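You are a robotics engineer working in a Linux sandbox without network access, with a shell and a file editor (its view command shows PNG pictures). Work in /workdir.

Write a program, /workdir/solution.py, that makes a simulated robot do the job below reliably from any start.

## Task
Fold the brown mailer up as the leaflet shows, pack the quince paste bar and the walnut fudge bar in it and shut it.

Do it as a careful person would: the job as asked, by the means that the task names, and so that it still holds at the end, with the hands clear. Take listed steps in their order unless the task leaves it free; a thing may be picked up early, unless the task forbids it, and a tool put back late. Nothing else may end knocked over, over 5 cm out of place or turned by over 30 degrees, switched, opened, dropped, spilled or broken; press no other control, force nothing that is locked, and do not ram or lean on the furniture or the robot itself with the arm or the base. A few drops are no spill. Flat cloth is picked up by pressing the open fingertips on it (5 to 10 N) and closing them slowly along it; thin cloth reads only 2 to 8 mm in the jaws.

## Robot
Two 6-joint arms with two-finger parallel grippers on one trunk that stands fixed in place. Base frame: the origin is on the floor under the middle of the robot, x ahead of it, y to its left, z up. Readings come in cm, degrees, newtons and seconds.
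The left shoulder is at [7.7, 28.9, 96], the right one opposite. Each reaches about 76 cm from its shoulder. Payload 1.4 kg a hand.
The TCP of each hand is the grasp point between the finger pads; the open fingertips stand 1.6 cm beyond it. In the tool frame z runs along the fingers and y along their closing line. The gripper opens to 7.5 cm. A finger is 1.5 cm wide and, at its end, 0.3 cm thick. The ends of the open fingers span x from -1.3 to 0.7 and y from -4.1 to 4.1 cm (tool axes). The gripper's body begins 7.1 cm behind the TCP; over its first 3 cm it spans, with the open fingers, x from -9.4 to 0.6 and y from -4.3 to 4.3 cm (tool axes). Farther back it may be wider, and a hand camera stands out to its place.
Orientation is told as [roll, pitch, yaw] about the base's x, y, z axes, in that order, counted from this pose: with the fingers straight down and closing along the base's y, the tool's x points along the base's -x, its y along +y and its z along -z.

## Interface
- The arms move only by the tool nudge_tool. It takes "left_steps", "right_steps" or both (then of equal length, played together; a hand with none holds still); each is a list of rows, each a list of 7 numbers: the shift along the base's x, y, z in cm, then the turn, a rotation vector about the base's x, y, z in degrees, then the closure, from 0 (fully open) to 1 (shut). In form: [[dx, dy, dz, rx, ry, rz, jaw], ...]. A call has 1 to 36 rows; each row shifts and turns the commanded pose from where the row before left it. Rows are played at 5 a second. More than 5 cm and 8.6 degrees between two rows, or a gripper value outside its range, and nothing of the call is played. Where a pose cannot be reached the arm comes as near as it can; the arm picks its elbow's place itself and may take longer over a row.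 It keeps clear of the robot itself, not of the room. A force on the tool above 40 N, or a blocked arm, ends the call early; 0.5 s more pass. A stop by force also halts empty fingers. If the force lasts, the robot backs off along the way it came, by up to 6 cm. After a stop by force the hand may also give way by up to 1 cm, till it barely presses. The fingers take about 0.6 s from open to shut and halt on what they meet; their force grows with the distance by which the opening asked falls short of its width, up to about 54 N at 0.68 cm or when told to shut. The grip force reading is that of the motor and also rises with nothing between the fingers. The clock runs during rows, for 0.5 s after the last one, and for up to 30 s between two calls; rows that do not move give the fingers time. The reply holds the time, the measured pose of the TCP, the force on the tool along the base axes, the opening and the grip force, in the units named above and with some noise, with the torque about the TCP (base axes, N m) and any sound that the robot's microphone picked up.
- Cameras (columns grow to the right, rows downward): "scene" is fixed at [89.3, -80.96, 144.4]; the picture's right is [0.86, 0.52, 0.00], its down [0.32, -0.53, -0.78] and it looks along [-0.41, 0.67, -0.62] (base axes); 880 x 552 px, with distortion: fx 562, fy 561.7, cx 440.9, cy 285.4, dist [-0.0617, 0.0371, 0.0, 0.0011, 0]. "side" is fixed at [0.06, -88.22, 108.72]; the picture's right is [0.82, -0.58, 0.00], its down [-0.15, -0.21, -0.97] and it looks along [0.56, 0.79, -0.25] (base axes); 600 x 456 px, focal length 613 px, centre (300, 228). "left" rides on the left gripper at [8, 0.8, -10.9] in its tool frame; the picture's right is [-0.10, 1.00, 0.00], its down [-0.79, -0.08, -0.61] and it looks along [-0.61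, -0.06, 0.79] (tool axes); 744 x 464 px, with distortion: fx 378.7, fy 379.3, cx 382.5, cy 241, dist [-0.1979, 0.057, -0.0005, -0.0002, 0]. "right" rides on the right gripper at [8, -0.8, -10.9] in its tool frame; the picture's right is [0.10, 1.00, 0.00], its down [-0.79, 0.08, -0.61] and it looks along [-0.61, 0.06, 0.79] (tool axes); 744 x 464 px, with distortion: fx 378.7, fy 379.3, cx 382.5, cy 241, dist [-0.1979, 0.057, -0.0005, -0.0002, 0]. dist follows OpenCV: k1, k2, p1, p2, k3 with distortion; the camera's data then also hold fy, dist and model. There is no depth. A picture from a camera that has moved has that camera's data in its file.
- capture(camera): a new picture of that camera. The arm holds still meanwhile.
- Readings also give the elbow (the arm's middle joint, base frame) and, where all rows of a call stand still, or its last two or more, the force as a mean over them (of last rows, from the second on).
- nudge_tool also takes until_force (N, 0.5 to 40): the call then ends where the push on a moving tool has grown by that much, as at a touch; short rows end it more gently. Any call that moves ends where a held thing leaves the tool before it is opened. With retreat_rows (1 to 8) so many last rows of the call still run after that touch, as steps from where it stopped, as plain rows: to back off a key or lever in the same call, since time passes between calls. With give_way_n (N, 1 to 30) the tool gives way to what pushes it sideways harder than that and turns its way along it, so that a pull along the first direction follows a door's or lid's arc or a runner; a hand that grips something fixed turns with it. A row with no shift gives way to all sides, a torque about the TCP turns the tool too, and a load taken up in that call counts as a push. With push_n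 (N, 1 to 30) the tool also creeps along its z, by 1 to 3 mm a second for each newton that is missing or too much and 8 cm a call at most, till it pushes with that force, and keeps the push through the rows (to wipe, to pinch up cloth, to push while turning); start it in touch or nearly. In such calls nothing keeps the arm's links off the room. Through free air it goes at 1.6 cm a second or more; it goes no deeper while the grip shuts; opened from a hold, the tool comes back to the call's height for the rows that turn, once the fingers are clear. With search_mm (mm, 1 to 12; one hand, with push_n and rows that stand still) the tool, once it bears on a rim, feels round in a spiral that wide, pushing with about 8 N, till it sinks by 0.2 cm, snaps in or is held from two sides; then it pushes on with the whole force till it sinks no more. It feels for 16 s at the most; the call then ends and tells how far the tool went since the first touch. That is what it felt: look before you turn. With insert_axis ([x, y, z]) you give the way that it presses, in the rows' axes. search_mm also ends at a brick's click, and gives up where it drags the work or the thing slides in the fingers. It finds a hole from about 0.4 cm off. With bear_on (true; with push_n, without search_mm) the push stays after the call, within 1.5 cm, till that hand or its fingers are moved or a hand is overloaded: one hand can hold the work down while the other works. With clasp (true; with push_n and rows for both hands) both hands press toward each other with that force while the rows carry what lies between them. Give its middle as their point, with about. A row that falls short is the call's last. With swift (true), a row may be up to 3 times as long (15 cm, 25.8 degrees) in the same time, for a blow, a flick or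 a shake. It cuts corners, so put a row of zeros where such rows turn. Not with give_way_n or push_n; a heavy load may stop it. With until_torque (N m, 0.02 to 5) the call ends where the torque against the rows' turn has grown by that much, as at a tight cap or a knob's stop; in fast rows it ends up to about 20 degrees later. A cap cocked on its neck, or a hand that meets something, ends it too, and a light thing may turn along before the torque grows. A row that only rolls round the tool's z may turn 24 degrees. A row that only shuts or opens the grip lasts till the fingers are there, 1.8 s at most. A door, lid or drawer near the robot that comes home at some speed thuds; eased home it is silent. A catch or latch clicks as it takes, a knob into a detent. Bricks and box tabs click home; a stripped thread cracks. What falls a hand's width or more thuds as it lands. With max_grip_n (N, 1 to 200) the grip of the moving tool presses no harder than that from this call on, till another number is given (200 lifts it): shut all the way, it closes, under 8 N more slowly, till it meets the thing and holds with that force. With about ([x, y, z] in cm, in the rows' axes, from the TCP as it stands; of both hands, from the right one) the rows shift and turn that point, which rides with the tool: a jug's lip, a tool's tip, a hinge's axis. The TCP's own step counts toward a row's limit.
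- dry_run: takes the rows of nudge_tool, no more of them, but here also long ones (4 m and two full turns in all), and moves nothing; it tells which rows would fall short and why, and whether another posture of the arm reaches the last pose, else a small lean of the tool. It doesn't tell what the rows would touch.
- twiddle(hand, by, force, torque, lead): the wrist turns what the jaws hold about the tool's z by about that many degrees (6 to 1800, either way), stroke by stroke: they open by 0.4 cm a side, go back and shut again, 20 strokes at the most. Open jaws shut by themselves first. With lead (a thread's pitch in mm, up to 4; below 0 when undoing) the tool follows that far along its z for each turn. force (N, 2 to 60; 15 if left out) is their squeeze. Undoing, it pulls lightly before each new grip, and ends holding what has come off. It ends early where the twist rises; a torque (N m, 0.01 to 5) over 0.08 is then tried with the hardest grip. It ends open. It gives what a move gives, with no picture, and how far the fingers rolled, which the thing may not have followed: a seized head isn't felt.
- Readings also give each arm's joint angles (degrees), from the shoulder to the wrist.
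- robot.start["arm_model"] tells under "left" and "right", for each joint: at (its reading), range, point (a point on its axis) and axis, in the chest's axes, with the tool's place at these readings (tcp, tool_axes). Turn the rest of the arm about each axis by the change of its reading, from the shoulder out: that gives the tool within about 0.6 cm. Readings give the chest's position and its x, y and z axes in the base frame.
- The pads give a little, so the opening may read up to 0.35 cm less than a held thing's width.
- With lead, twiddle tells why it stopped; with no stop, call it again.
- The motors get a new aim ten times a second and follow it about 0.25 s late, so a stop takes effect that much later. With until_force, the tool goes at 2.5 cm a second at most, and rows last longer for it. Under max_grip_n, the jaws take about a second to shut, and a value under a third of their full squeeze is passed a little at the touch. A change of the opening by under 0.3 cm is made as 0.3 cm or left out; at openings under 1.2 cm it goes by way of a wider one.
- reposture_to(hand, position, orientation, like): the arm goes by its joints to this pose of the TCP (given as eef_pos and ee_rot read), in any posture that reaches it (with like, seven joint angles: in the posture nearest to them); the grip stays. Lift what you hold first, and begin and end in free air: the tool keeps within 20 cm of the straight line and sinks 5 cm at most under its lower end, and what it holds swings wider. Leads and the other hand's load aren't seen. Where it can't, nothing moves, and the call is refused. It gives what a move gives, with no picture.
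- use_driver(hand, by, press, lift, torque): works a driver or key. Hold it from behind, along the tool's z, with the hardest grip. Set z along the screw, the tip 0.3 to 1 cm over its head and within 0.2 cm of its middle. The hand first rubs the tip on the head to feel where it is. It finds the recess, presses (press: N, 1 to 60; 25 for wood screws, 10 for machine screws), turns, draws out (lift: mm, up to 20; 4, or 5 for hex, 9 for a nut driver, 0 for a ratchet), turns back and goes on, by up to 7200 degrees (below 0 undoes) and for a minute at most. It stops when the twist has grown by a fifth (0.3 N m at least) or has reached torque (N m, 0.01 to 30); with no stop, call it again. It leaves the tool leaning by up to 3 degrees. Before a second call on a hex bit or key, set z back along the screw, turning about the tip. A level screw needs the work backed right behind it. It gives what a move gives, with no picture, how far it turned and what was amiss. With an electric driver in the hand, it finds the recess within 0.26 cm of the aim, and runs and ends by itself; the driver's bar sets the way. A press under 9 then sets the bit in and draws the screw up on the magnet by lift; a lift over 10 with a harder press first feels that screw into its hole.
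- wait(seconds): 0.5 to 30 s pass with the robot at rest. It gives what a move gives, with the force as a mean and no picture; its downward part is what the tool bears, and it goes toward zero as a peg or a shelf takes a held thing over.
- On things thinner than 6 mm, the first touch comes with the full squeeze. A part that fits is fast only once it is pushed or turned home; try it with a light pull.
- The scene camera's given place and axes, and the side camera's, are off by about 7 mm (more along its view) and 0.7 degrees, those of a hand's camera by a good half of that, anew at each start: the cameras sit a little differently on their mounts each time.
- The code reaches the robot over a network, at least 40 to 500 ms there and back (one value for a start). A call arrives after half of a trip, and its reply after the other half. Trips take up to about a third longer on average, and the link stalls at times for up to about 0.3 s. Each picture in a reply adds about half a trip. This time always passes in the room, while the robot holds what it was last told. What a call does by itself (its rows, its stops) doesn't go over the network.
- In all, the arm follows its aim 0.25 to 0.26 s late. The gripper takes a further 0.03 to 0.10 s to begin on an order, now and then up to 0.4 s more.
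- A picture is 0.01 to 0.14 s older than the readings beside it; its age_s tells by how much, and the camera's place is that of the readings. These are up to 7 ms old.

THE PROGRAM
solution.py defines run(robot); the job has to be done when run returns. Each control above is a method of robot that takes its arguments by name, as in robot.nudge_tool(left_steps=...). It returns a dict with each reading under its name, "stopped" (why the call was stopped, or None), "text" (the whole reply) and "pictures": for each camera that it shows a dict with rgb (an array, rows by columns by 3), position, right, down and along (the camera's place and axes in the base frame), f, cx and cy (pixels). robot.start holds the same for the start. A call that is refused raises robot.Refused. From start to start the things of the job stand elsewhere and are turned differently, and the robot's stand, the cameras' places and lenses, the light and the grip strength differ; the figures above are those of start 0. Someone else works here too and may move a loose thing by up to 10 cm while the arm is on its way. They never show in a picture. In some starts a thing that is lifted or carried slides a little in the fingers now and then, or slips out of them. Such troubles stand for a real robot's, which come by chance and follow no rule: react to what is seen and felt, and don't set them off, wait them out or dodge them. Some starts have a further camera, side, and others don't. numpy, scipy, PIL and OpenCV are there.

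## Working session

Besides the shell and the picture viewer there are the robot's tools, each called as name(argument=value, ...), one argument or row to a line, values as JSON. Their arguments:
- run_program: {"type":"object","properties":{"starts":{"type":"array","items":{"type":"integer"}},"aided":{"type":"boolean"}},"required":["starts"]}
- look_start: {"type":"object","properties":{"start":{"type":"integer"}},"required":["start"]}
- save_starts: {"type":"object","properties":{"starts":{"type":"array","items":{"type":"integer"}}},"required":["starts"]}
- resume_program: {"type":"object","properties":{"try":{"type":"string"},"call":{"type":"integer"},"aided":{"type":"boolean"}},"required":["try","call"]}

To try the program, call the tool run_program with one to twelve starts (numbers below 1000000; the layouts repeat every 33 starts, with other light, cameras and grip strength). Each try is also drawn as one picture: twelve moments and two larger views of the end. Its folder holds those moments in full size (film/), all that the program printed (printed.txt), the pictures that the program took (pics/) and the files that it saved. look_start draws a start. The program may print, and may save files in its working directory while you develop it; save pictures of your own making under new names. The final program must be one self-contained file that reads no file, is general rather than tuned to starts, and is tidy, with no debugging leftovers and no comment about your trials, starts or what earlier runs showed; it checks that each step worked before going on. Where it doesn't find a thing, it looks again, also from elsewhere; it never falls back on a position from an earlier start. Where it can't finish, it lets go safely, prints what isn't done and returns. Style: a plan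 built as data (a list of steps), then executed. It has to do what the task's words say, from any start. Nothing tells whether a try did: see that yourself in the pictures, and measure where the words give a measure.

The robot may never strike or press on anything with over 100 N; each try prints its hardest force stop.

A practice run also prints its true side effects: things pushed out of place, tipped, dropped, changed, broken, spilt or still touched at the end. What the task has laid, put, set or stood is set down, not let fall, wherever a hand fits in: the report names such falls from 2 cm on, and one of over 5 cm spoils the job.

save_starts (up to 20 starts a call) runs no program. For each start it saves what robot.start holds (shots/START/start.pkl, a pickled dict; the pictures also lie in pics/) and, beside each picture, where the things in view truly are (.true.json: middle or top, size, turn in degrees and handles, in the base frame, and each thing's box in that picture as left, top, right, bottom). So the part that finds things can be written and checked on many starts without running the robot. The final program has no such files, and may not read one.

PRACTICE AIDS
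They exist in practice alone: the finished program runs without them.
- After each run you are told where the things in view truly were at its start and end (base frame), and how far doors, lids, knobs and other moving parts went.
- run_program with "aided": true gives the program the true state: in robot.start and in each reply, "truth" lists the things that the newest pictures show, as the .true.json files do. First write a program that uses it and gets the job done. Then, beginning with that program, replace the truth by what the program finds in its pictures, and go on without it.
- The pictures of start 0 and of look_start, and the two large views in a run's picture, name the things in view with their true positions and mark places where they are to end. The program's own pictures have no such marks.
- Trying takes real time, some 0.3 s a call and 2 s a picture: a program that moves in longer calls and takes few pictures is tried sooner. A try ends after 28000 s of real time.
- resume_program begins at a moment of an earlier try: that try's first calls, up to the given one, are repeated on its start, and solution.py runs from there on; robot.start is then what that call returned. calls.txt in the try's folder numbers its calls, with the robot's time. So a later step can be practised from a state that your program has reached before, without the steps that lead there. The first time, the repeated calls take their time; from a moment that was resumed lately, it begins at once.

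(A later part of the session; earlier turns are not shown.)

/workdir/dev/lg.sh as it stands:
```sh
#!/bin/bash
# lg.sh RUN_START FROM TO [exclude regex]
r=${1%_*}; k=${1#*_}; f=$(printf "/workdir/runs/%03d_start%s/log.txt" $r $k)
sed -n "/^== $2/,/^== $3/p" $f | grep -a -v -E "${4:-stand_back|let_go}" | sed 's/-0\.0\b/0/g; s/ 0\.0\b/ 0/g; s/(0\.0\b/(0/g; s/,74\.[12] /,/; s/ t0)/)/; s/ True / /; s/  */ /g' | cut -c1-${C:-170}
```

```bash
cd /workdir; C=190 dev/lg.sh 64_0 11.1 99 'xxxx' | head -130
```

```text
== 11.1 fold and lock the left side wall call 381 t717 M(40.1,1.4,y-91) err(0.9 -0.1 0.4) Rtop=90/93 Rin=90/86
 382 hold_floor r(3.7 -5.3 12.8) 
 383 hold_down r(1.9 -0.7 0.9) 
 384 hold_down r(1.9 -0.4 0.9)e(-0.1 -0.1 0.6)F(1 -2 25) 
 385 pry l(-23.2 0.1 7.2) 
 386 pry l(-23.0 -0.2 0.8) 
 387 pry l(-21.9 -0.2 0.2)F(-10 -0 5) r(1.7 -0.7 0.8)e(-0.3 -0.4 0.5)F(4 -3 24) 
 388 pry l(-21.9 -0.2 0.1)F(-9 -2 2) r(1.8 -0.7 0.8)e(-0.2 -0.4 0.5)F(6 -3 24) 
 389 pry l(-22.0 -0.2 0.7)F(-10 -0 -1) r(1.7 -0.7 0.8)e(-0.3 -0.4 0.5)F(6 -2 25) Lout=2
 390 pry l(-21.8 -0.3 1.5)F(-10 -1 -1) r(1.7 -0.7 0.8)e(-0.3 -0.4 0.5)F(5 -4 24) Ltop=5 Lin=5
 391 pry l(-21.5 -0.2 2.5)F(-8 1 1) r(1.8 -0.7 0.8)e(-0.2 -0.4 0.5)F(5 -2 24) Lout=-0 Ltop=11 Lin=11
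 392 pry l(-21.2 -0.2 3.2)F(-9 -0 2) r(1.7 -0.7 0.8)e(-0.3 -0.4 0.5)F(6 -3 24) Ltop=14 Lin=15
 393 pry l(-20.9 -0.3 3.8)F(-9 -2 2) r(1.7 -0.7 0.8)e(-0.3 -0.4 0.5)F(5 -4 23) Lin=21
 394 pry l(-20.4 -0.2 4.3)F(-7 -1 3) r(1.7 -0.7 0.8)e(-0.3 -0.4 0.5)F(5 -2 24) Lin=28
 395 pry l(-25.1 -0.4 10.1) r(1.9 -0.4 0.8)e(-0.1 -0.1 0.5)F(2 -2 25) Ltop=-1 Lin=9
 look#29 398 slr 434/556 err(1.1 -0.1 0.5) Lfear=81/84 Ltop=2/-1 Lin=5/9 Rtop=90/93 Rin=90/86 | 
 399 pry l(-23.5 0 7.0) 
 400 pry l(-23.1 -0.1 0.6) 
 401 pry l(-21.7 -0.1 0.2)F(-9 1 4) r(1.8 -0.9 0.8)e(-0.3 -0.4 0.5)F(5 -4 23) 
 402 pry l(-21.7 -0.1 0.1)F(-10 1 2) r(1.8 -0.8 0.8)e(-0.3 -0.4 0.5)F(6 -5 24) 
 403 pry l(-21.5 -0.1 1.2)e(0.4 -0.1 0.3)F(-7 -1 0) r(1.8 -0.8 0.8)e(-0.3 -0.4 0.5)F(6 -3 24) Ltop=2 Lin=15
 404 pry l(-21.3 -0.1 1.8)e(0.5 -0.1 0.3)F(-9 -2 1) r(1.8 -0.9 0.8)e(-0.3 -0.4 0.5)F(5 -3 24) Ltop=5 Lin=19
 405 pry l(-21.1 -0.1 2.4)e(0.6 -0.1 0.3)F(-9 -0 2) r(1.8 -0.9 0.8)e(-0.3 -0.4 0.5)F(6 -2 24) Ltop=8 Lin=23
 406 pry l(-20.1 -0.1 3.1)e(1.2 -0.1 0.4)F(-5 1 3) r(1.8 -0.8 0.8)e(-0.3 -0.4 0.5)F(5 -3 25) Ltop=13 Lin=32
 407 pry l(-19.4 -0.1 3.7)e(1.5 -0.1 0.4)F(-6 -4 2) r(1.8 -0.8 0.8)e(-0.3 -0.4 0.5)F(5 -2 26) Lin=42
 408 pry l(-18.4 -0.1 4.3)e(2.1 -0.1 0.3)F(-5 -1 3) r(1.8 -0.8 0.8)e(-0.3 -0.4 0.5)F(4 -2 24) Ltop=11 Lin=56
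 409 pry l(-23.0 -0.3 10.1) r(2.0 -0.5 0.8)e(-0.1 -0.1 0.5)F(2 -3 25) Ltop=1 Lin=28
 look#30 412 slr 397/550 err(1.1 -0.1 0.6) Lfear=81/84 Ltop=9/1 Lin=18/28 Rtop=90/93 Rin=90/86 | 
 413 roll_flap l(-25.4 -1.3 6.3) 
 414 roll_flap l(-20.6 -1.0 0.3) 
 415 roll_flap l(-19.2 -1.5 4.0)e(0.4 -0.5 0) Lout=8 Ltop=4 Lin=34
 416 roll_flap l(-17.0 -1.0 7.6) Lout=24 Ltop=8 Lin=45
 417 roll_flap l(-12.9 -0.7 9.5) Lout=43 Ltop=12 Lin=55
 418 roll_flap l(-9.8 -0.8 9.4) Lbear=86 Lout=55 Lin=70
 419 roll_flap l(-8.0 -1.0 8.0) Lout=60 Lin=92
 420 roll_flap l(-7.8 -1.3 6.8)e(-0.8 -0.3 -0.3)F(-4 -2 9) Lfear=94 Lbear=94 Lout=58 Lin=108
 421 roll_flap l(-6.8 -1.5 5.6)e(0.1 -0.5 -0.7) bwall=90 Lfear=89 Lbear=89 Lout=82 Ltop=9 Lin=114
 422 roll_flap l(-6.5 -1.6 5.3)e(0.2 -0.6 -0.4) Lout=90 Lin=121
 423 ease_off r(3.8 -5.9 11.3)e(0 -0.5 -0.3) 
 424 leave_floor r(17.6 -5.6 11.5) 
 425 roll_flap l(-5.5 -1.5 4.6)e(0.9 -0.5 0) Lin=131 M(40.2,0.5,y-90)
 426 roll_flap l(-5.6 -0.8 3.5)e(0.8 0.2 0.4) Lin=139
 427 roll_flap l(-6.0 -0.4 2.0)e(0.4 0.6 0.3) Ltop=12 M(40.4,1.1,y-92)
 428 close_wall l(-7.7 -0.9 1.6) Ltop=16 Lin=134 M(40.3,1.4,y-91)
 429 close_wall l(-8.7 -1.0 1.3)w0.88 g23 Ltop=58 Lin=122 M(40.0,1.0,y-91 t1)
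 431 stroke_wall l(-8.9 -1.3 2.5)e(-0.1 -0.3 -0.4) Ltop=48 Lin=124 M(39.8,1.6,74.8 y-91 t4)
 433 stroke_wall l(-9.8 -3.2 1.3)e(-0.8 -2.2 -1.6)F(1 2 6)w0.91 g8 Ltop=60 Lin=120 M(37.8,2.0,y-92)
 434 stroke_wall l(-9.8 -3.4 1.3)w0.91 g8 
 436 stroke_wall l(-8.9 -1.2 2.8) Ltop=51 M(39.5,1.4,74.9 y-94 t4)
 438 stroke_wall l(-9.6 -2.8 1.3)e(-0.6 -1.8 -1.6)F(1 0 9)w0.88 g13 Ltop=60 M(38.3,1.7,y-91)
 439 stroke_wall l(-9.4 -2.9 1.4)w0.88 g14 
 441 stroke_wall l(-8.7 -1.2 3.0) Ltop=52 M(39.6,1.2,74.9 y-93 t4)
 443 stroke_wall l(-9.4 -2.4 1.4)e(-0.4 -1.4 -1.5)F(1 0 8)w0.88 g15 Ltop=60 M(38.7,1.5,y-91)
 444 stroke_wall l(-9.3 -2.4 1.4)w0.88 g15 
 446 stroke_wall l(-9.0 -1.5 2.6)e(-0.3 -0.5 -0.3) Ltop=52 M(39.3,1.5,74.8 y-93 t4)
 448 stroke_wall l(-9.7 -2.8 1.3)e(-0.7 -1.8 -1.6)F(1 1 8)w0.88 g29 Ltop=59 M(38.3,1.9,y-91)
 449 stroke_wall l(-9.6 -3.0 1.6)w0.88 g28 M(38.3,1.9,74.5 y-91 t3)
 451 stroke_wall l(-8.8 -1.3 2.7) Ltop=52 M(39.4,1.3,74.9 y-93 t4)
 453 stroke_wall l(-9.5 -2.5 1.5)e(-0.5 -1.5 -1.4)F(1 1 7)w0.88 g18 Ltop=60 M(38.6,1.7,y-91)
 454 stroke_wall l(-9.4 -2.6 1.5)w0.88 g18 
 455 stroke_wall l(-8.9 -1.2 2.6) Lout=83 Ltop=36 Lin=95 M(39.3,2.6,74.3 y-93 t1)
 456 stroke_wall l(-9.2 -5.6 11.4) Lout=81 Ltop=26 Lin=101 M(35.1,3.5,82.0 y-92 t8)
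 EXTRA 457 nudge_tool {'heard': 'thud'} None
 457 stand_back l(-22.1 -10.6 26.1) r(22.1 -10.4 25.8) M(20.0,36.6,5.8 y-14 t87)
 look#31 460 slr False 123/1092 err(21.2 -35.6 -76.4) fwall=85/89 Lfear=81/89 Lbear=81/89 Lout=90/81 Ltop=75/26 Lin=104/101 Rtop=90/93 | 
 look#32 460 slr False 112/801 err(5.7 -29.8 -127.0) fwall=85/89 Lfear=81/89 Lbear=81/89 Lout=90/81 Ltop=75/26 Lin=104/101 Rtop=90/93 | 
 461 stand_back l(-13.6 -14.1 28.2) r(13.7 -14.2 27.9)e(-0.3 -0.4 -0.4) 
 look#33 465 slr False 118/1047 err(21.2 -35.6 -76.4) fwall=85/89 Lfear=81/89 Lbear=81/89 Lout=90/81 Ltop=75/26 Lin=104/101 Rtop=90/93 | 
 look#34 465 slr False 126/765 err(6.0 -30.1 -127.0) fwall=85/89 Lfear=81/89 Lbear=81/89 Lout=90/81 Ltop=75/26 Lin=104/101 Rtop=90/93 | 
 466 stand_back l(-16.6 1.1 23.2) r(16.6 1.4 23.2) 
 look#35 469 slr False 123/1011 err(21.2 -35.6 -76.4) fwall=85/89 Lfear=81/89 Lbear=81/89 Lout=90/81 Ltop=75/26 Lin=104/101 Rtop=90/93 | 
 look#36 469 slr 617/1144 err(8.0 -26.4 -75.5) bwall=73/91 lid=-1/-7 tuck=3/15 Lfear=75/89 Lbear=81/89 Lout=134/81 Ltop=75/26 Lin=104/101 Rtop=90/93 | 
 470 press_wall l(-9.8 -0.7 9.3) 
 471 press_wall l(-11.6 -2.7 2.7)e(-2.8 -2.1 -3.7) 
 472 press_wall l(-12.7 -0.7 11.6) 
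 473 stand_back l(-22.1 1.6 26.1) r(22.4 1.4 25.9) 
 look#37 476 slr False 265/1004 err(8.0 -26.4 -75.5) bwall=73/91 lid=-1/-7 tuck=3/15 Lfear=75/89 Lbear=81/89 Lout=134/81 Ltop=75/26 Lin=104/101 Rtop=90/93 | 
 look#38 476 slr False 106/669 err(-5.7 -13.9 -93.5) bwall=73/91 lid=-1/-7 tuck=3/15 Lfear=75/89 Lbear=81/89 Lout=134/81 Ltop=75/26 Lin=104/101 Rtop=90/93 | 
 477 stand_back l(-13.4 -1.6 28.5) r(14.1 -2.2 28.3) 
 look#39 480 slr False 159/1055 err(8.0 -26.4 -75.5) bwall=73/91 lid=-1/-7 tuck=3/15 Lfear=75/89 Lbear=81/89 Lout=134/81 Ltop=75/26 Lin=104/101 Rtop=90/93 | 
 look#40 480 slr False 180/681 err(-7.2 -25.9 -76.6) bwall=73/91 lid=-1/-7 tuck=3/15 Lfear=75/89 Lbear=81/89 Lout=134/81 Ltop=75/26 Lin=104/101 Rtop=90/93 | 
 481 stand_back l(-16.3 13.5 23.1) r(17.1 13.1 23.0) 
 look#41 484 slr 674/1221 err(8.2 -25.2 -75.8) bwall=75/91 lid=-1/-7 tuck=2/15 Lfear=75/89 Lbear=81/89 Ltop=74/26 Lin=-10/101 Rtop=89/93 | 
== 11.2 fold and lock the left side wall call 484 t896 M(20.0,36.6,5.8 y-14 t87) err(8.2 -25.2 -75.8) bwall=75/91 lid=-1/-7 tuck=2/15 Lfear=75/89 Lbear=81/89 Ltop=74/26 Lin=-10/101 Rtop=89/9
 485 hold_floor r(3.9 -5.0 13.2) 
 EXTRA 486 nudge_tool {'right hand out of reach, approached as far as the arm can': "row 5 (row 5: the arm would meet the robot's body; short by 1.7 cm and 0 degrees)"} None
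 486 hold_down r(2.5 -2.2 4.4) 
fold and lock the left side wall: the move was cut short (row 5 (row 5: the arm would meet the robot's body; short by 1.7 cm and 0 degrees))
 487 let_go l(-15.2 13.3 23.0) 
 488 let_go r(2.9 -2.7 5.7)e(0.4 -0.5 1.2) 
 489 let_go l(-15.2 13.4 23.0) 
 489 let_go l(-15.2 13.4 23.0) 
 490 let_go r(3.5 -3.7 7.0)e(0.6 -1.0 1.4) 
 491 let_go r(5.1 -7.6 16.0)e(0.6 -0.9 1.4) 
 492 stand_back l(-20.8 1.2 25.7) r(24.2 0.4 27.4)e(0.6 -0.9 1.6) 
 look#42 496 slr False 416/948 err(8.2 -25.2 -75.8) bwall=75/91 lid=-1/-7 tuck=2/15 Lfear=75/89 Lbear=81/89 Ltop=74/26 Lin=-10/101 Rtop=89/93 | 
 look#43 496 slr False 113/884 err(-3.8 -13.5 -46.5) bwall=75/91 lid=-1/-7 tuck=2/15 Lfear=75/89 Lbear=81/89 Ltop=74/26 Lin=-10/101 Rtop=89/93 | 
 497 stand_back l(-12.4 -2.0 28.3) r(15.4 -2.3 28.1) 
 look#44 500 slr False 161/1115 err(8.2 -25.2 -75.8) bwall=75/91 lid=-1/-7 tuck=2/15 Lfear=75/89 Lbear=81/89 Ltop=74/26 Lin=-10/101 Rtop=89/93 | 
 look#45 500 slr False 125/711 err(-7.0 -26.2 -76.9) bwall=75/91 lid=-1/-7 tuck=2/15 Lfear=75/89 Lbear=81/89 Ltop=74/26 Lin=-10/101 Rtop=89/93 | 
 501 stand_back l(-15.1 13.0 23.1) r(18.0 12.9 23.2) 
 look#46 504 slr 730/1268 err(8.1 -23.8 -75.6) bwall=75/91 lid=-1/-7 tuck=2/15 Lfear=36/89 Lbear=79/89 Lout=87/81 Ltop=74/26 Lin=-10/101 Rtop=90/93 | 
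== 11.3 fold and lock the left side wall call 504 t923 M(20.0,36.6,5.8 y-14 t87) err(8.1 -23.8 -75.6) bwall=75/91 lid=-1/-7 tuck=2/15 Lfear=36/89 Lbear=79/89 Lout=87/81 Ltop=74/26 Lin=-10/10
 505 hold_floor r(3.9 -4.9 12.9) 
 EXTRA 506 nudge_tool {'right hand out of reach, approached as far as the arm can': "row 5 (row 5: the arm would meet the robot's body; short by 1.3 cm and 0 degrees)"} None
 506 hold_down r(2.7 -2.2 4.4) 
fold and lock the left side wall: the move was cut short (row 5 (row 5: the arm would meet the robot's body; short by 1.3 cm and 0 degrees))
 507 let_go l(-13.7 13.1 23.1) 
 508 let_go r(3.2 -2.6 5.3)e(0.5 -0.4 1.0) 
 509 let_go l(-13.6 12.9 23.1) 
 509 let_go l(-13.6 12.9 23.1) 
 510 let_go r(3.8 -3.0 6.5)e(0.6 -0.4 1.2) 
 511 let_go r(4.9 -6.9 15.6)e(0.2 -0.3 1.2) 
 512 stand_back l(-19.4 1.5 25.8) r(25.3 1.0 27.4)e(0.3 -0.4 1.5) 
 look#47 516 slr False 344/863 err(8.1 -23.8 -75.6) bwall=75/91 lid=-1/-7 tuck=2/15 Lfear=36/89 Lbear=79/89 Lout=87/81 Ltop=74/26 Lin=-10/101 Rtop=90/93 | 
 look#48 516 slr False 124/744 err(-5.6 -13.3 -93.6) bwall=75/91 lid=-1/-7 tuck=2/15 Lfear=36/89 Lbear=79/89 Lout=87/81 Ltop=74/26 Lin=-10/101 Rtop=90/93 | 
 517 stand_back l(-11.0 -1.7 28.4) r(16.7 -2.3 28.1) 
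 look#49 520 slr False 243/1107 err(8.1 -23.8 -75.6) bwall=75/91 lid=-1/-7 tuck=2/15 Lfear=36/89 Lbear=79/89 Lout=87/81 Ltop=74/26 Lin=-10/101 Rtop=90/93 | 
 look#50 520 slr False 173/798 err(-2.9 -39.0 -74.5) bwall=75/91 lid=-1/-7 tuck=2/15 Lfear=36/89 Lbear=79/89 Lout=87/81 Ltop=74/26 Lin=-10/101 Rtop=90/93 | 
 521 stand_back l(-13.7 13.4 23.0) r(19.6 13.2 23.1) 
 look#51 524 slr 758/1280 err(8.1 -23.8 -75.6) fwall=95/89 bwall=74/91 lid=-1/-7 tuck=2/15 Lfear=37/89 Lbear=2/89 Lout=86/81 Ltop=73/26 Lin=-8/101 Rtop=90/93 | 
Not done: fold and lock the left side wall; pack the quince paste bar; pack the walnut fudge bar; fold the left wing; fold the right wing; fold the tuck flap; shut the lid
END 11.3 call 524 t949 cpu34 pics 125 M(20.0,36.6,5.8 y-14 t87) err(8.1 -23.8 -75.6) fwall=95/89 bwall=74/91 lid=-1/-7 tuck=2/15 Lfear=37/89 Lbear=2/89 Lout=86/81 Ltop=73/26 Lin=-8/101 Rtop=
tries 3.2 5.2 7.2 11.2 11.3
```

```bash
cd /workdir; for r in 64_0 64_15 64_22 64_27; do echo "#### $r"; C=150 dev/lg.sh $r 10.1 12.1 'stand_back|let_go|straighten|hold_|ease_off|leave_floor' | grep -a -E "top=|in=|==|EXTRA|click" | sed -E 's/F\([^)]*\)//g; s/ r\([^)]*\)e\([^)]*\)//; s/e\([^)]*\)//g' | awk '/== 11.1/&&"'$r'"=="64_0"{exit} {print}' | cut -c1-120; done
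```

```text
#### 64_0
== 10.1 fold and lock the right side wall call 325 t591 M(40.2,0.3,y-90) err(1.0 -0.1 -0.3) fwall=75/80
 340 pry r(22.0 0 0.7) l(-1.7 -0.7 0.9) Rout=2 Rtop=2
 341 pry r(21.8 0 1.6) l(-1.7 -0.7 0.9) Rout=-0 Rtop=8 Rin=8
 342 pry r(21.5 0 2.5) l(-1.7 -0.7 0.9) Rtop=12 Rin=12
 343 pry r(21.3 0 3.1) l(-1.7 -0.7 0.9) Rtop=15 Rin=15
 344 pry r(20.9 0 3.6) l(-1.7 -0.7 0.9) Rin=21
 345 pry r(20.4 0 4.3) l(-1.7 -0.7 0.9) Rin=30
 346 pry r(24.9 -0.4 10.2) l(-1.8 -0.7 0.9) Rtop=-1 Rin=11
 look#27 349 slr 468/570 err(1.0 -0.3 -0.4) Rfear=81/84 Rtop=3/-1 Rin=7/11 | 
 351 roll_flap r(20.8 -1.1 0.2) Rtop=1
 352 roll_flap r(19.3 -1.3 4.0) Rout=13 Rtop=7 Rin=20
 353 roll_flap r(16.7 -1.3 7.5) Rout=34 Rtop=8 Rin=23
 355 roll_flap r(9.8 -1.1 8.9) Rfear=89 Rbear=88 Rout=83 Rtop=6 Rin=18
 356 roll_flap Rfear=90 Rbear=90 Rout=90 Rtop=20 Rin=26
 357 roll_flap fwall=86 Rtop=74 Rin=23
 358 roll_flap r(6.5 -1.1 6.3) Rtop=78 Rin=26
 359 roll_flap r(6.4 -1.1 6.0) Rtop=85
 362 roll_flap Rtop=98 Rin=29 M(40.4,1.1,y-91)
 363 roll_flap Rin=49
 364 roll_flap Rin=58 M(40.3,0.8,y-91)
 366 close_wallw0.88 g34 Rtop=72 Rin=108 M(40.3,1.2,74.3 y-91 t1)
 368 stroke_wall r(8.7 -1.1 2.5) Rtop=70
 EXTRA 370 nudge_tool {'heard': 'click, click'} None
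 370 stroke_wall r(8.9 -0.9 2.5)w0.91 g11 bwall=88 Rtop=80 Rin=100
 376 press_wall r(8.7 -0.7 6.5) fwall=88 Rtop=94 Rin=86
 look#28 381 slr 875/993 err(0.9 -0.1 0.4) Rtop=90/93 Rin=90/86 | 
#### 64_15
== 10.1 fold and lock the right side wall call 278 t502 M(40.9,-0.5,y-91) err(0.4 0.2 0.9) 
 294 pry r(21.8 -0.3 1.5) l(-1.6 -0.7 0.7) Rout=0 Rtop=7 Rin=7
 295 pry r(21.5 -0.3 2.5) l(-1.6 -0.7 0.7) Rtop=12 Rin=12
 296 pry r(21.2 -0.3 3.1) l(-1.6 -0.7 0.7) Rtop=15 Rin=15
 297 pry r(20.8 -0.2 3.8) l(-1.6 -0.7 0.7) Rin=22
 298 pry r(20.3 -0.3 4.4) l(-1.6 -0.7 0.7) Rin=31
 299 pry r(24.8 -0.5 10.1) l(-1.8 -0.7 0.7) Rtop=-1 Rin=11
 look#21 302 slr 359/418 err(0.3 0 0.8) Rtop=4/-1 Rin=7/11 | 
 305 roll_flap r(19.7 -1.0 3.7) Rout=10 Rtop=7 Rin=21
 308 roll_flap r(9.9 -1.3 8.7) Rfear=88 Rbear=88 Rout=84 Rtop=5 Rin=18
 309 roll_flap Rfear=94 Rbear=94 Rout=91 Rtop=22 Rin=25
 310 roll_flap Rtop=72 Rin=23
 311 roll_flap Rfear=90 Rbear=90 Rtop=82 Rin=26
 312 roll_flap r(6.4 -1.2 5.9) Rtop=88
 315 roll_flap Rtop=95 Rin=30 M(41.1,-0.1,y-91)
 316 roll_flap Rtop=97 Rin=48
 317 roll_flap Rin=58
 319 close_wallw0.86 g35 Rtop=71 Rin=109 M(41.1,0.3,74.4 y-90 t1)
 321 stroke_wall r(8.7 -1.3 2.6) Rtop=70 M(41.0,0.0,y-90)
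 EXTRA 323 nudge_tool {'heard': 'click, click'} None
 323 stroke_wall r(8.9 -1.2 2.5)w0.94 g10 fwall=87 Rtop=81 Rin=99 M(41.0,0.3,y-90)
 329 press_wall Rtop=94 Rin=86
 look#22 334 slr 766/801 err(0.4 0.3 0.2) Rtop=89/93 Rin=90/86 | 
== 11.1 fold and lock the left side wall call 334 t624 M(41.0,0.3,y-90) err(0.4 0.3 0.2) Rtop=89/93 Rin=90/86
 343 pry l(-21.8 -0.1 1.6) Ltop=6 Lin=6
 344 pry l(-21.5 -0.1 2.4) Lout=-0 Ltop=11 Lin=11
 345 pry l(-21.3 -0.1 3.0) Ltop=14 Lin=14
 346 pry l(-20.7 -0.1 3.9) Lin=24
 347 pry l(-20.4 -0.1 4.3) Lin=30
 348 pry l(-25.1 -0.3 10.1) Ltop=0 Lin=12
 look#23 351 slr 463/529 err(0.4 0.4 0.2) Ltop=4/0 Lin=7/12 Rtop=90/93 Rin=90/86 | 
 354 roll_flap l(-19.3 -1.1 3.8) Lout=12 Ltop=7 Lin=21
 357 roll_flap l(-9.8 -1.3 8.8) Lfear=89 Lbear=89 Lout=83 Ltop=5 Lin=18
 358 roll_flap l(-8.9 -1.2 7.6) Lout=90 Ltop=21 Lin=21
 359 roll_flap l(-7.4 -1.2 6.9) Ltop=75
 360 roll_flap l(-6.4 -1.2 6.1) Ltop=85 Lin=26
 361 roll_flap l(-6.4 -1.3 5.8) Ltop=90
 364 roll_flap l(-5.5 -1.1 5.0) Ltop=99 Lin=28 M(41.2,-0.3,y-90)
 365 roll_flap l(-5.6 -0.6 3.5) Lin=46
 366 roll_flap l(-5.8 -0.5 1.9) Lin=57
 367 close_wall l(-7.4 -0.7 1.5) Lin=58 M(41.1,0.0,y-90)
 368 close_wall l(-8.0 -0.6 1.5)w0.86 g35 Ltop=73 Lin=107 M(41.1,-0.6,74.4 y-91 t1)
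 370 stroke_wall l(-8.7 -1.2 2.5) Ltop=79 Lin=100 M(41.1,-0.4,y-91)
 EXTRA 371 nudge_tool {'heard': 'click, click'} None
 378 press_wall l(-8.7 -1.1 6.3) Ltop=94 Lin=86
 look#24 383 slr 754/824 err(0.4 0.2 0) Ltop=90/93 Lin=90/86 Rtop=90/93 Rin=90/86 | 
== 12.1 pack the quince paste bar call 383 t725 M(40.9,-0.7,y-90) err(0.4 0.2 0) Ltop=90/93 Lin=90/86 Rtop=90/93 Rin=90/
#### 64_22
== 10.1 fold and lock the right side wall call 330 t608 M(41.4,0.0,y-90) err(-0.2 0.1 -0.1) 
 346 pry r(21.7 0 1.8) l(-1.7 -0.9 0.7) Rout=-0 Rtop=8 Rin=8
 347 pry r(21.4 0.1 2.7) l(-1.7 -0.9 0.7) Rtop=12 Rin=12
 348 pry r(21.2 0 3.0) l(-1.7 -0.9 0.7) Rtop=13 Rin=14
 349 pry r(20.9 0.1 3.5) l(-1.7 -0.9 0.7) Rtop=15 Rin=18
 350 pry r(20.3 0.1 4.4) l(-1.7 -0.9 0.7) Rin=29
 351 pry r(25.0 0 10.3) l(-2.0 -0.9 0.6) Rtop=-1 Rin=10
 look#27 354 slr 424/530 err(-0.2 -0.2 0.1) Rtop=3/-1 Rin=5/10 | 
 359 pry l(-1.9 -0.9 0.7) Rtop=3 Rin=16
 360 pry l(-1.9 -0.9 0.7) Rtop=5 Rin=20
 361 pry l(-1.9 -0.9 0.7) Rtop=7 Rin=23
 362 pry l(-1.9 -0.9 0.7) Rtop=12 Rin=30
 363 pry l(-1.9 -0.9 0.7) Rin=43
 364 pry r(23.8 -0.1 9.6) l(-2.1 -0.8 0.7) Rtop=1 Rin=19
 look#28 367 slr 421/525 err(-0.2 -0.2 0.1) Rtop=9/1 Rin=10/19 | 
 370 roll_flap r(19.4 -1.2 4.1) Rout=10 Rtop=5 Rin=26
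 371 roll_flap r(16.7 -0.9 7.6) Rout=29 Rtop=9 Rin=33
 373 roll_flap r(9.9 -1.2 8.9) Rfear=88 Rbear=88 Rout=79 Rtop=6 Rin=27
 374 roll_flap r(7.9 -1.2 8.3) Rfear=90 Rbear=90 Rout=90 Rtop=14 Rin=38
 375 roll_flap r(7.3 -1.2 6.9) Rtop=65 Rin=36
 376 roll_flap Rtop=76
 377 roll_flap Rtop=80
 380 roll_flap Rtop=89 Rin=42
 381 roll_flap Rtop=93 Rin=54 M(41.6,0.4,y-90)
 382 roll_flap Rtop=95 Rin=62
 384 close_wallw0.87 g34 Rtop=71 Rin=109 M(41.6,0.7,74.4 y-90 t1)
 EXTRA 388 nudge_tool {'heard': 'click, click'} None
 388 stroke_wall r(8.7 -1.0 2.7)w0.93 g10 bwall=87 Rtop=81 Rin=100 M(41.5,0.9,y-90)
 394 press_wall r(8.7 -1.0 6.4) Rtop=94 Rin=86
 look#29 399 slr 909/1005 err(-0.2 0.2 0) Rtop=90/93 Rin=90/86 | 
== 11.1 fold and lock the left side wall call 399 t759 M(41.5,0.9,y-90) err(-0.2 0.2 0) Rtop=90/93 Rin=90/86
 408 pry l(-21.6 -0.4 1.7) Ltop=6 Lin=6
 409 pry l(-21.4 -0.4 2.4) Lout=-0 Ltop=11 Lin=11
 410 pry l(-21.1 -0.5 3.1) Ltop=15 Lin=15
 411 pry l(-20.7 -0.4 3.6) Lin=20
 412 pry l(-20.0 -0.4 4.5) Lin=31
 413 pry l(-24.6 -0.7 10.4) Ltop=2 Lin=12
 look#30 416 slr 439/534 err(-0.2 0.2 -0.1) Ltop=6/2 Lin=7/12 Rtop=90/93 Rin=90/86 | 
 419 roll_flap l(-19.4 -1.3 4.0) Lout=10 Ltop=10 Lin=21
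 420 roll_flap l(-16.7 -1.2 7.6) Lout=32 Ltop=12 Lin=24
 422 roll_flap l(-9.9 -1.3 8.9) Lfear=89 Lbear=89 Lout=81 Ltop=9 Lin=19
 423 roll_flap l(-8.0 -1.3 8.1) Lout=90 Ltop=20 Lin=28
 424 roll_flap l(-7.4 -1.3 6.7) Ltop=69 Lin=27
 425 roll_flap l(-6.4 -1.2 6.1) Ltop=80
 426 roll_flap l(-6.4 -1.2 5.9) Ltop=86
 429 roll_flap l(-5.7 -1.1 4.9) Ltop=99 Lin=28 M(41.6,0.6,y-90)
 430 roll_flap l(-5.7 -0.7 3.6) Lin=45
 431 roll_flap l(-5.9 -0.5 1.9) Lin=56
 433 close_wall l(-8.1 -0.5 1.8)w0.87 g32 Ltop=75 Lin=106 M(41.6,0.1,74.4 y-91 t2)
 435 stroke_wall l(-8.9 -1.3 2.6) Ltop=79 Lin=100 M(41.6,0.4,y-90)
 EXTRA 436 nudge_tool {'heard': 'click, click'} None
 443 press_wall l(-8.8 -1.2 6.2) Ltop=94 Lin=86
 look#31 448 slr 936/1060 err(0 0 -0.1) Ltop=89/93 Lin=90/86 Rtop=90/93 Rin=90/86 | 
== 12.1 pack the quince paste bar call 448 t862 M(41.4,0.3,y-90) err(0 0 -0.1) Ltop=89/93 Lin=90/86 Rtop=90/93 Rin=90/86
#### 64_27
== 10.1 fold and lock the right side wall call 257 t554 M(41.3,0.6,y-89) err(0 -0.5 -0.6) 
 273 pry r(21.8 -0.1 1.5) l(-1.8 -0.7 0.9) Rout=2 Rtop=4 Rin=4
 274 pry r(21.5 -0.1 2.4) l(-1.8 -0.7 0.9) Rout=-0 Rtop=10 Rin=10
 275 pry r(21.2 -0.1 3.1) l(-1.8 -0.7 0.9) Rtop=14 Rin=14
 276 pry r(21.0 -0.1 3.5) l(-1.8 -0.7 0.9) Rin=17
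 277 pry r(20.4 -0.1 4.3) l(-1.8 -0.7 0.9) Rin=27
 278 pry l(-2.0 -0.6 0.8) Rtop=-1 Rin=9
 look#20 281 slr 359/372 err(0 -0.7 -0.7) Rtop=4/-1 Rin=5/9 | 
 283 roll_flap Rtop=0
 284 roll_flap r(19.5 -1.2 3.7) Rout=11 Rtop=7 Rin=18
 287 roll_flap r(9.9 -1.2 8.9) Rfear=88 Rbear=88 Rout=82 Rtop=5 Rin=15
 288 roll_flap Rfear=94 Rbear=95 Rout=91 Rtop=13
 289 roll_flap Rfear=104 Rbear=106 Rtop=80
 290 roll_flap Rtop=86 Rin=14
 EXTRA 292 nudge_tool {'left hand out of reach, approached as far as the arm can': 'row 4 (row 4: the arm would meet the
 EXTRA 293 nudge_tool {'left hand out of reach, approached as far as the arm can': 'row 1 (row 1: the arm would meet the
 look#21 303 slr 672/704 err(0 -0.5 -0.2) Rtop=59/53 Rin=4/11 | 
== 10.2 fold and lock the right side wall call 303 t662 M(40.6,1.8,y-91) err(0 -0.5 -0.2) Rtop=59/53 Rin=4/11
 316 roll_flap bwall=89 Rout=65 Rtop=63
 317 roll_flap Rfear=106 Rbear=89 Rout=80 Rtop=87 Rin=17
 318 roll_flap r(6.6 -1.2 6.1) fwall=86 Rfear=89 Rout=89 Rtop=92 Rin=19
 319 roll_flap r(6.3 -1.2 5.8) Rtop=98
 322 roll_flap Rtop=99 Rin=30 M(40.9,2.3,y-90)
 323 roll_flap Rin=48
 324 roll_flap Rin=59
 325 close_wall Rin=58 M(40.8,1.9,y-91)
 326 close_wallw0.86 g39 Rtop=74 Rin=106 M(40.8,2.4,74.4 y-90 t2)
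 328 stroke_wall r(8.9 -1.2 2.5) Rtop=80 Rin=99 M(40.7,2.0,y-90)
 EXTRA 329 nudge_tool {'heard': 'click, click'} None
 336 press_wall r(9.0 -0.8 6.5) fwall=88 Rtop=94 Rin=86
 look#22 341 slr 702/731 err(0.1 -0.3 -0.6) Rtop=89/93 Rin=90/86 | 
== 11.1 fold and lock the left side wall call 341 t763 M(40.6,2.2,y-90) err(0.1 -0.3 -0.6) Rtop=89/93 Rin=90/86
 349 pry l(-21.8 -0.1 0.8) Lout=3 Ltop=2
 350 pry l(-21.7 -0.1 1.7) Ltop=7 Lin=6
 351 pry l(-21.3 -0.1 2.6) Lout=-0 Ltop=13 Lin=13
 353 pry l(-20.5 -0.1 3.9) Ltop=15 Lin=25
 354 pry l(-20.1 -0.1 4.4) Lin=32
 355 pry l(-24.9 -0.3 10.1) Ltop=-0 Lin=13
 look#23 358 slr 486/530 err(0 -0.3 -0.6) Ltop=4/-0 Lin=7/13 Rtop=89/93 Rin=90/86 | 
 361 roll_flap l(-19.4 -1.2 3.9) Lout=12 Ltop=7 Lin=22
 362 roll_flap l(-16.7 -1.0 7.7) Lout=35 Ltop=8 Lin=24
 364 roll_flap l(-9.9 -1.2 8.9) Lfear=89 Lbear=89 Lout=82 Ltop=6 Lin=20
 365 roll_flap l(-8.3 -1.3 8.0) Lfear=90 Lout=90 Ltop=20 Lin=29
 366 roll_flap l(-7.5 -1.3 6.6) Ltop=75 Lin=27
 367 roll_flap l(-6.6 -1.2 6.1) Ltop=83
 368 roll_flap l(-6.5 -1.2 5.8) Ltop=88
 371 roll_flap l(-5.6 -1.0 5.0) Ltop=99 Lin=29 M(40.8,1.7,y-90)
 372 roll_flap l(-5.6 -0.5 3.6) Lin=46
 373 roll_flap l(-5.6 -0.4 2.1) Lin=56
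 374 close_wall l(-7.3 -0.6 1.7) Lin=58
 375 close_wall l(-8.2 -0.3 1.7)w0.86 g37 Ltop=75 Lin=106 M(40.9,1.4,74.3 y-91 t1)
 377 stroke_wall l(-8.7 -1.1 2.8) Ltop=79 Lin=100
 EXTRA 378 nudge_tool {'heard': 'click, click'} None
 385 press_wall l(-8.7 -0.8 6.3) Ltop=95 Lin=86
 look#24 390 slr 661/736 err(0.1 -0.5 0) Ltop=90/94 Lin=90/86 Rtop=89/93 Rin=90/86 | 
== 12.1 pack the quince paste bar call 390 t875 M(40.9,1.2,y-91) err(0.1 -0.5 0) Ltop=90/94 Lin=90/86 Rtop=89/93 Rin=90/
```

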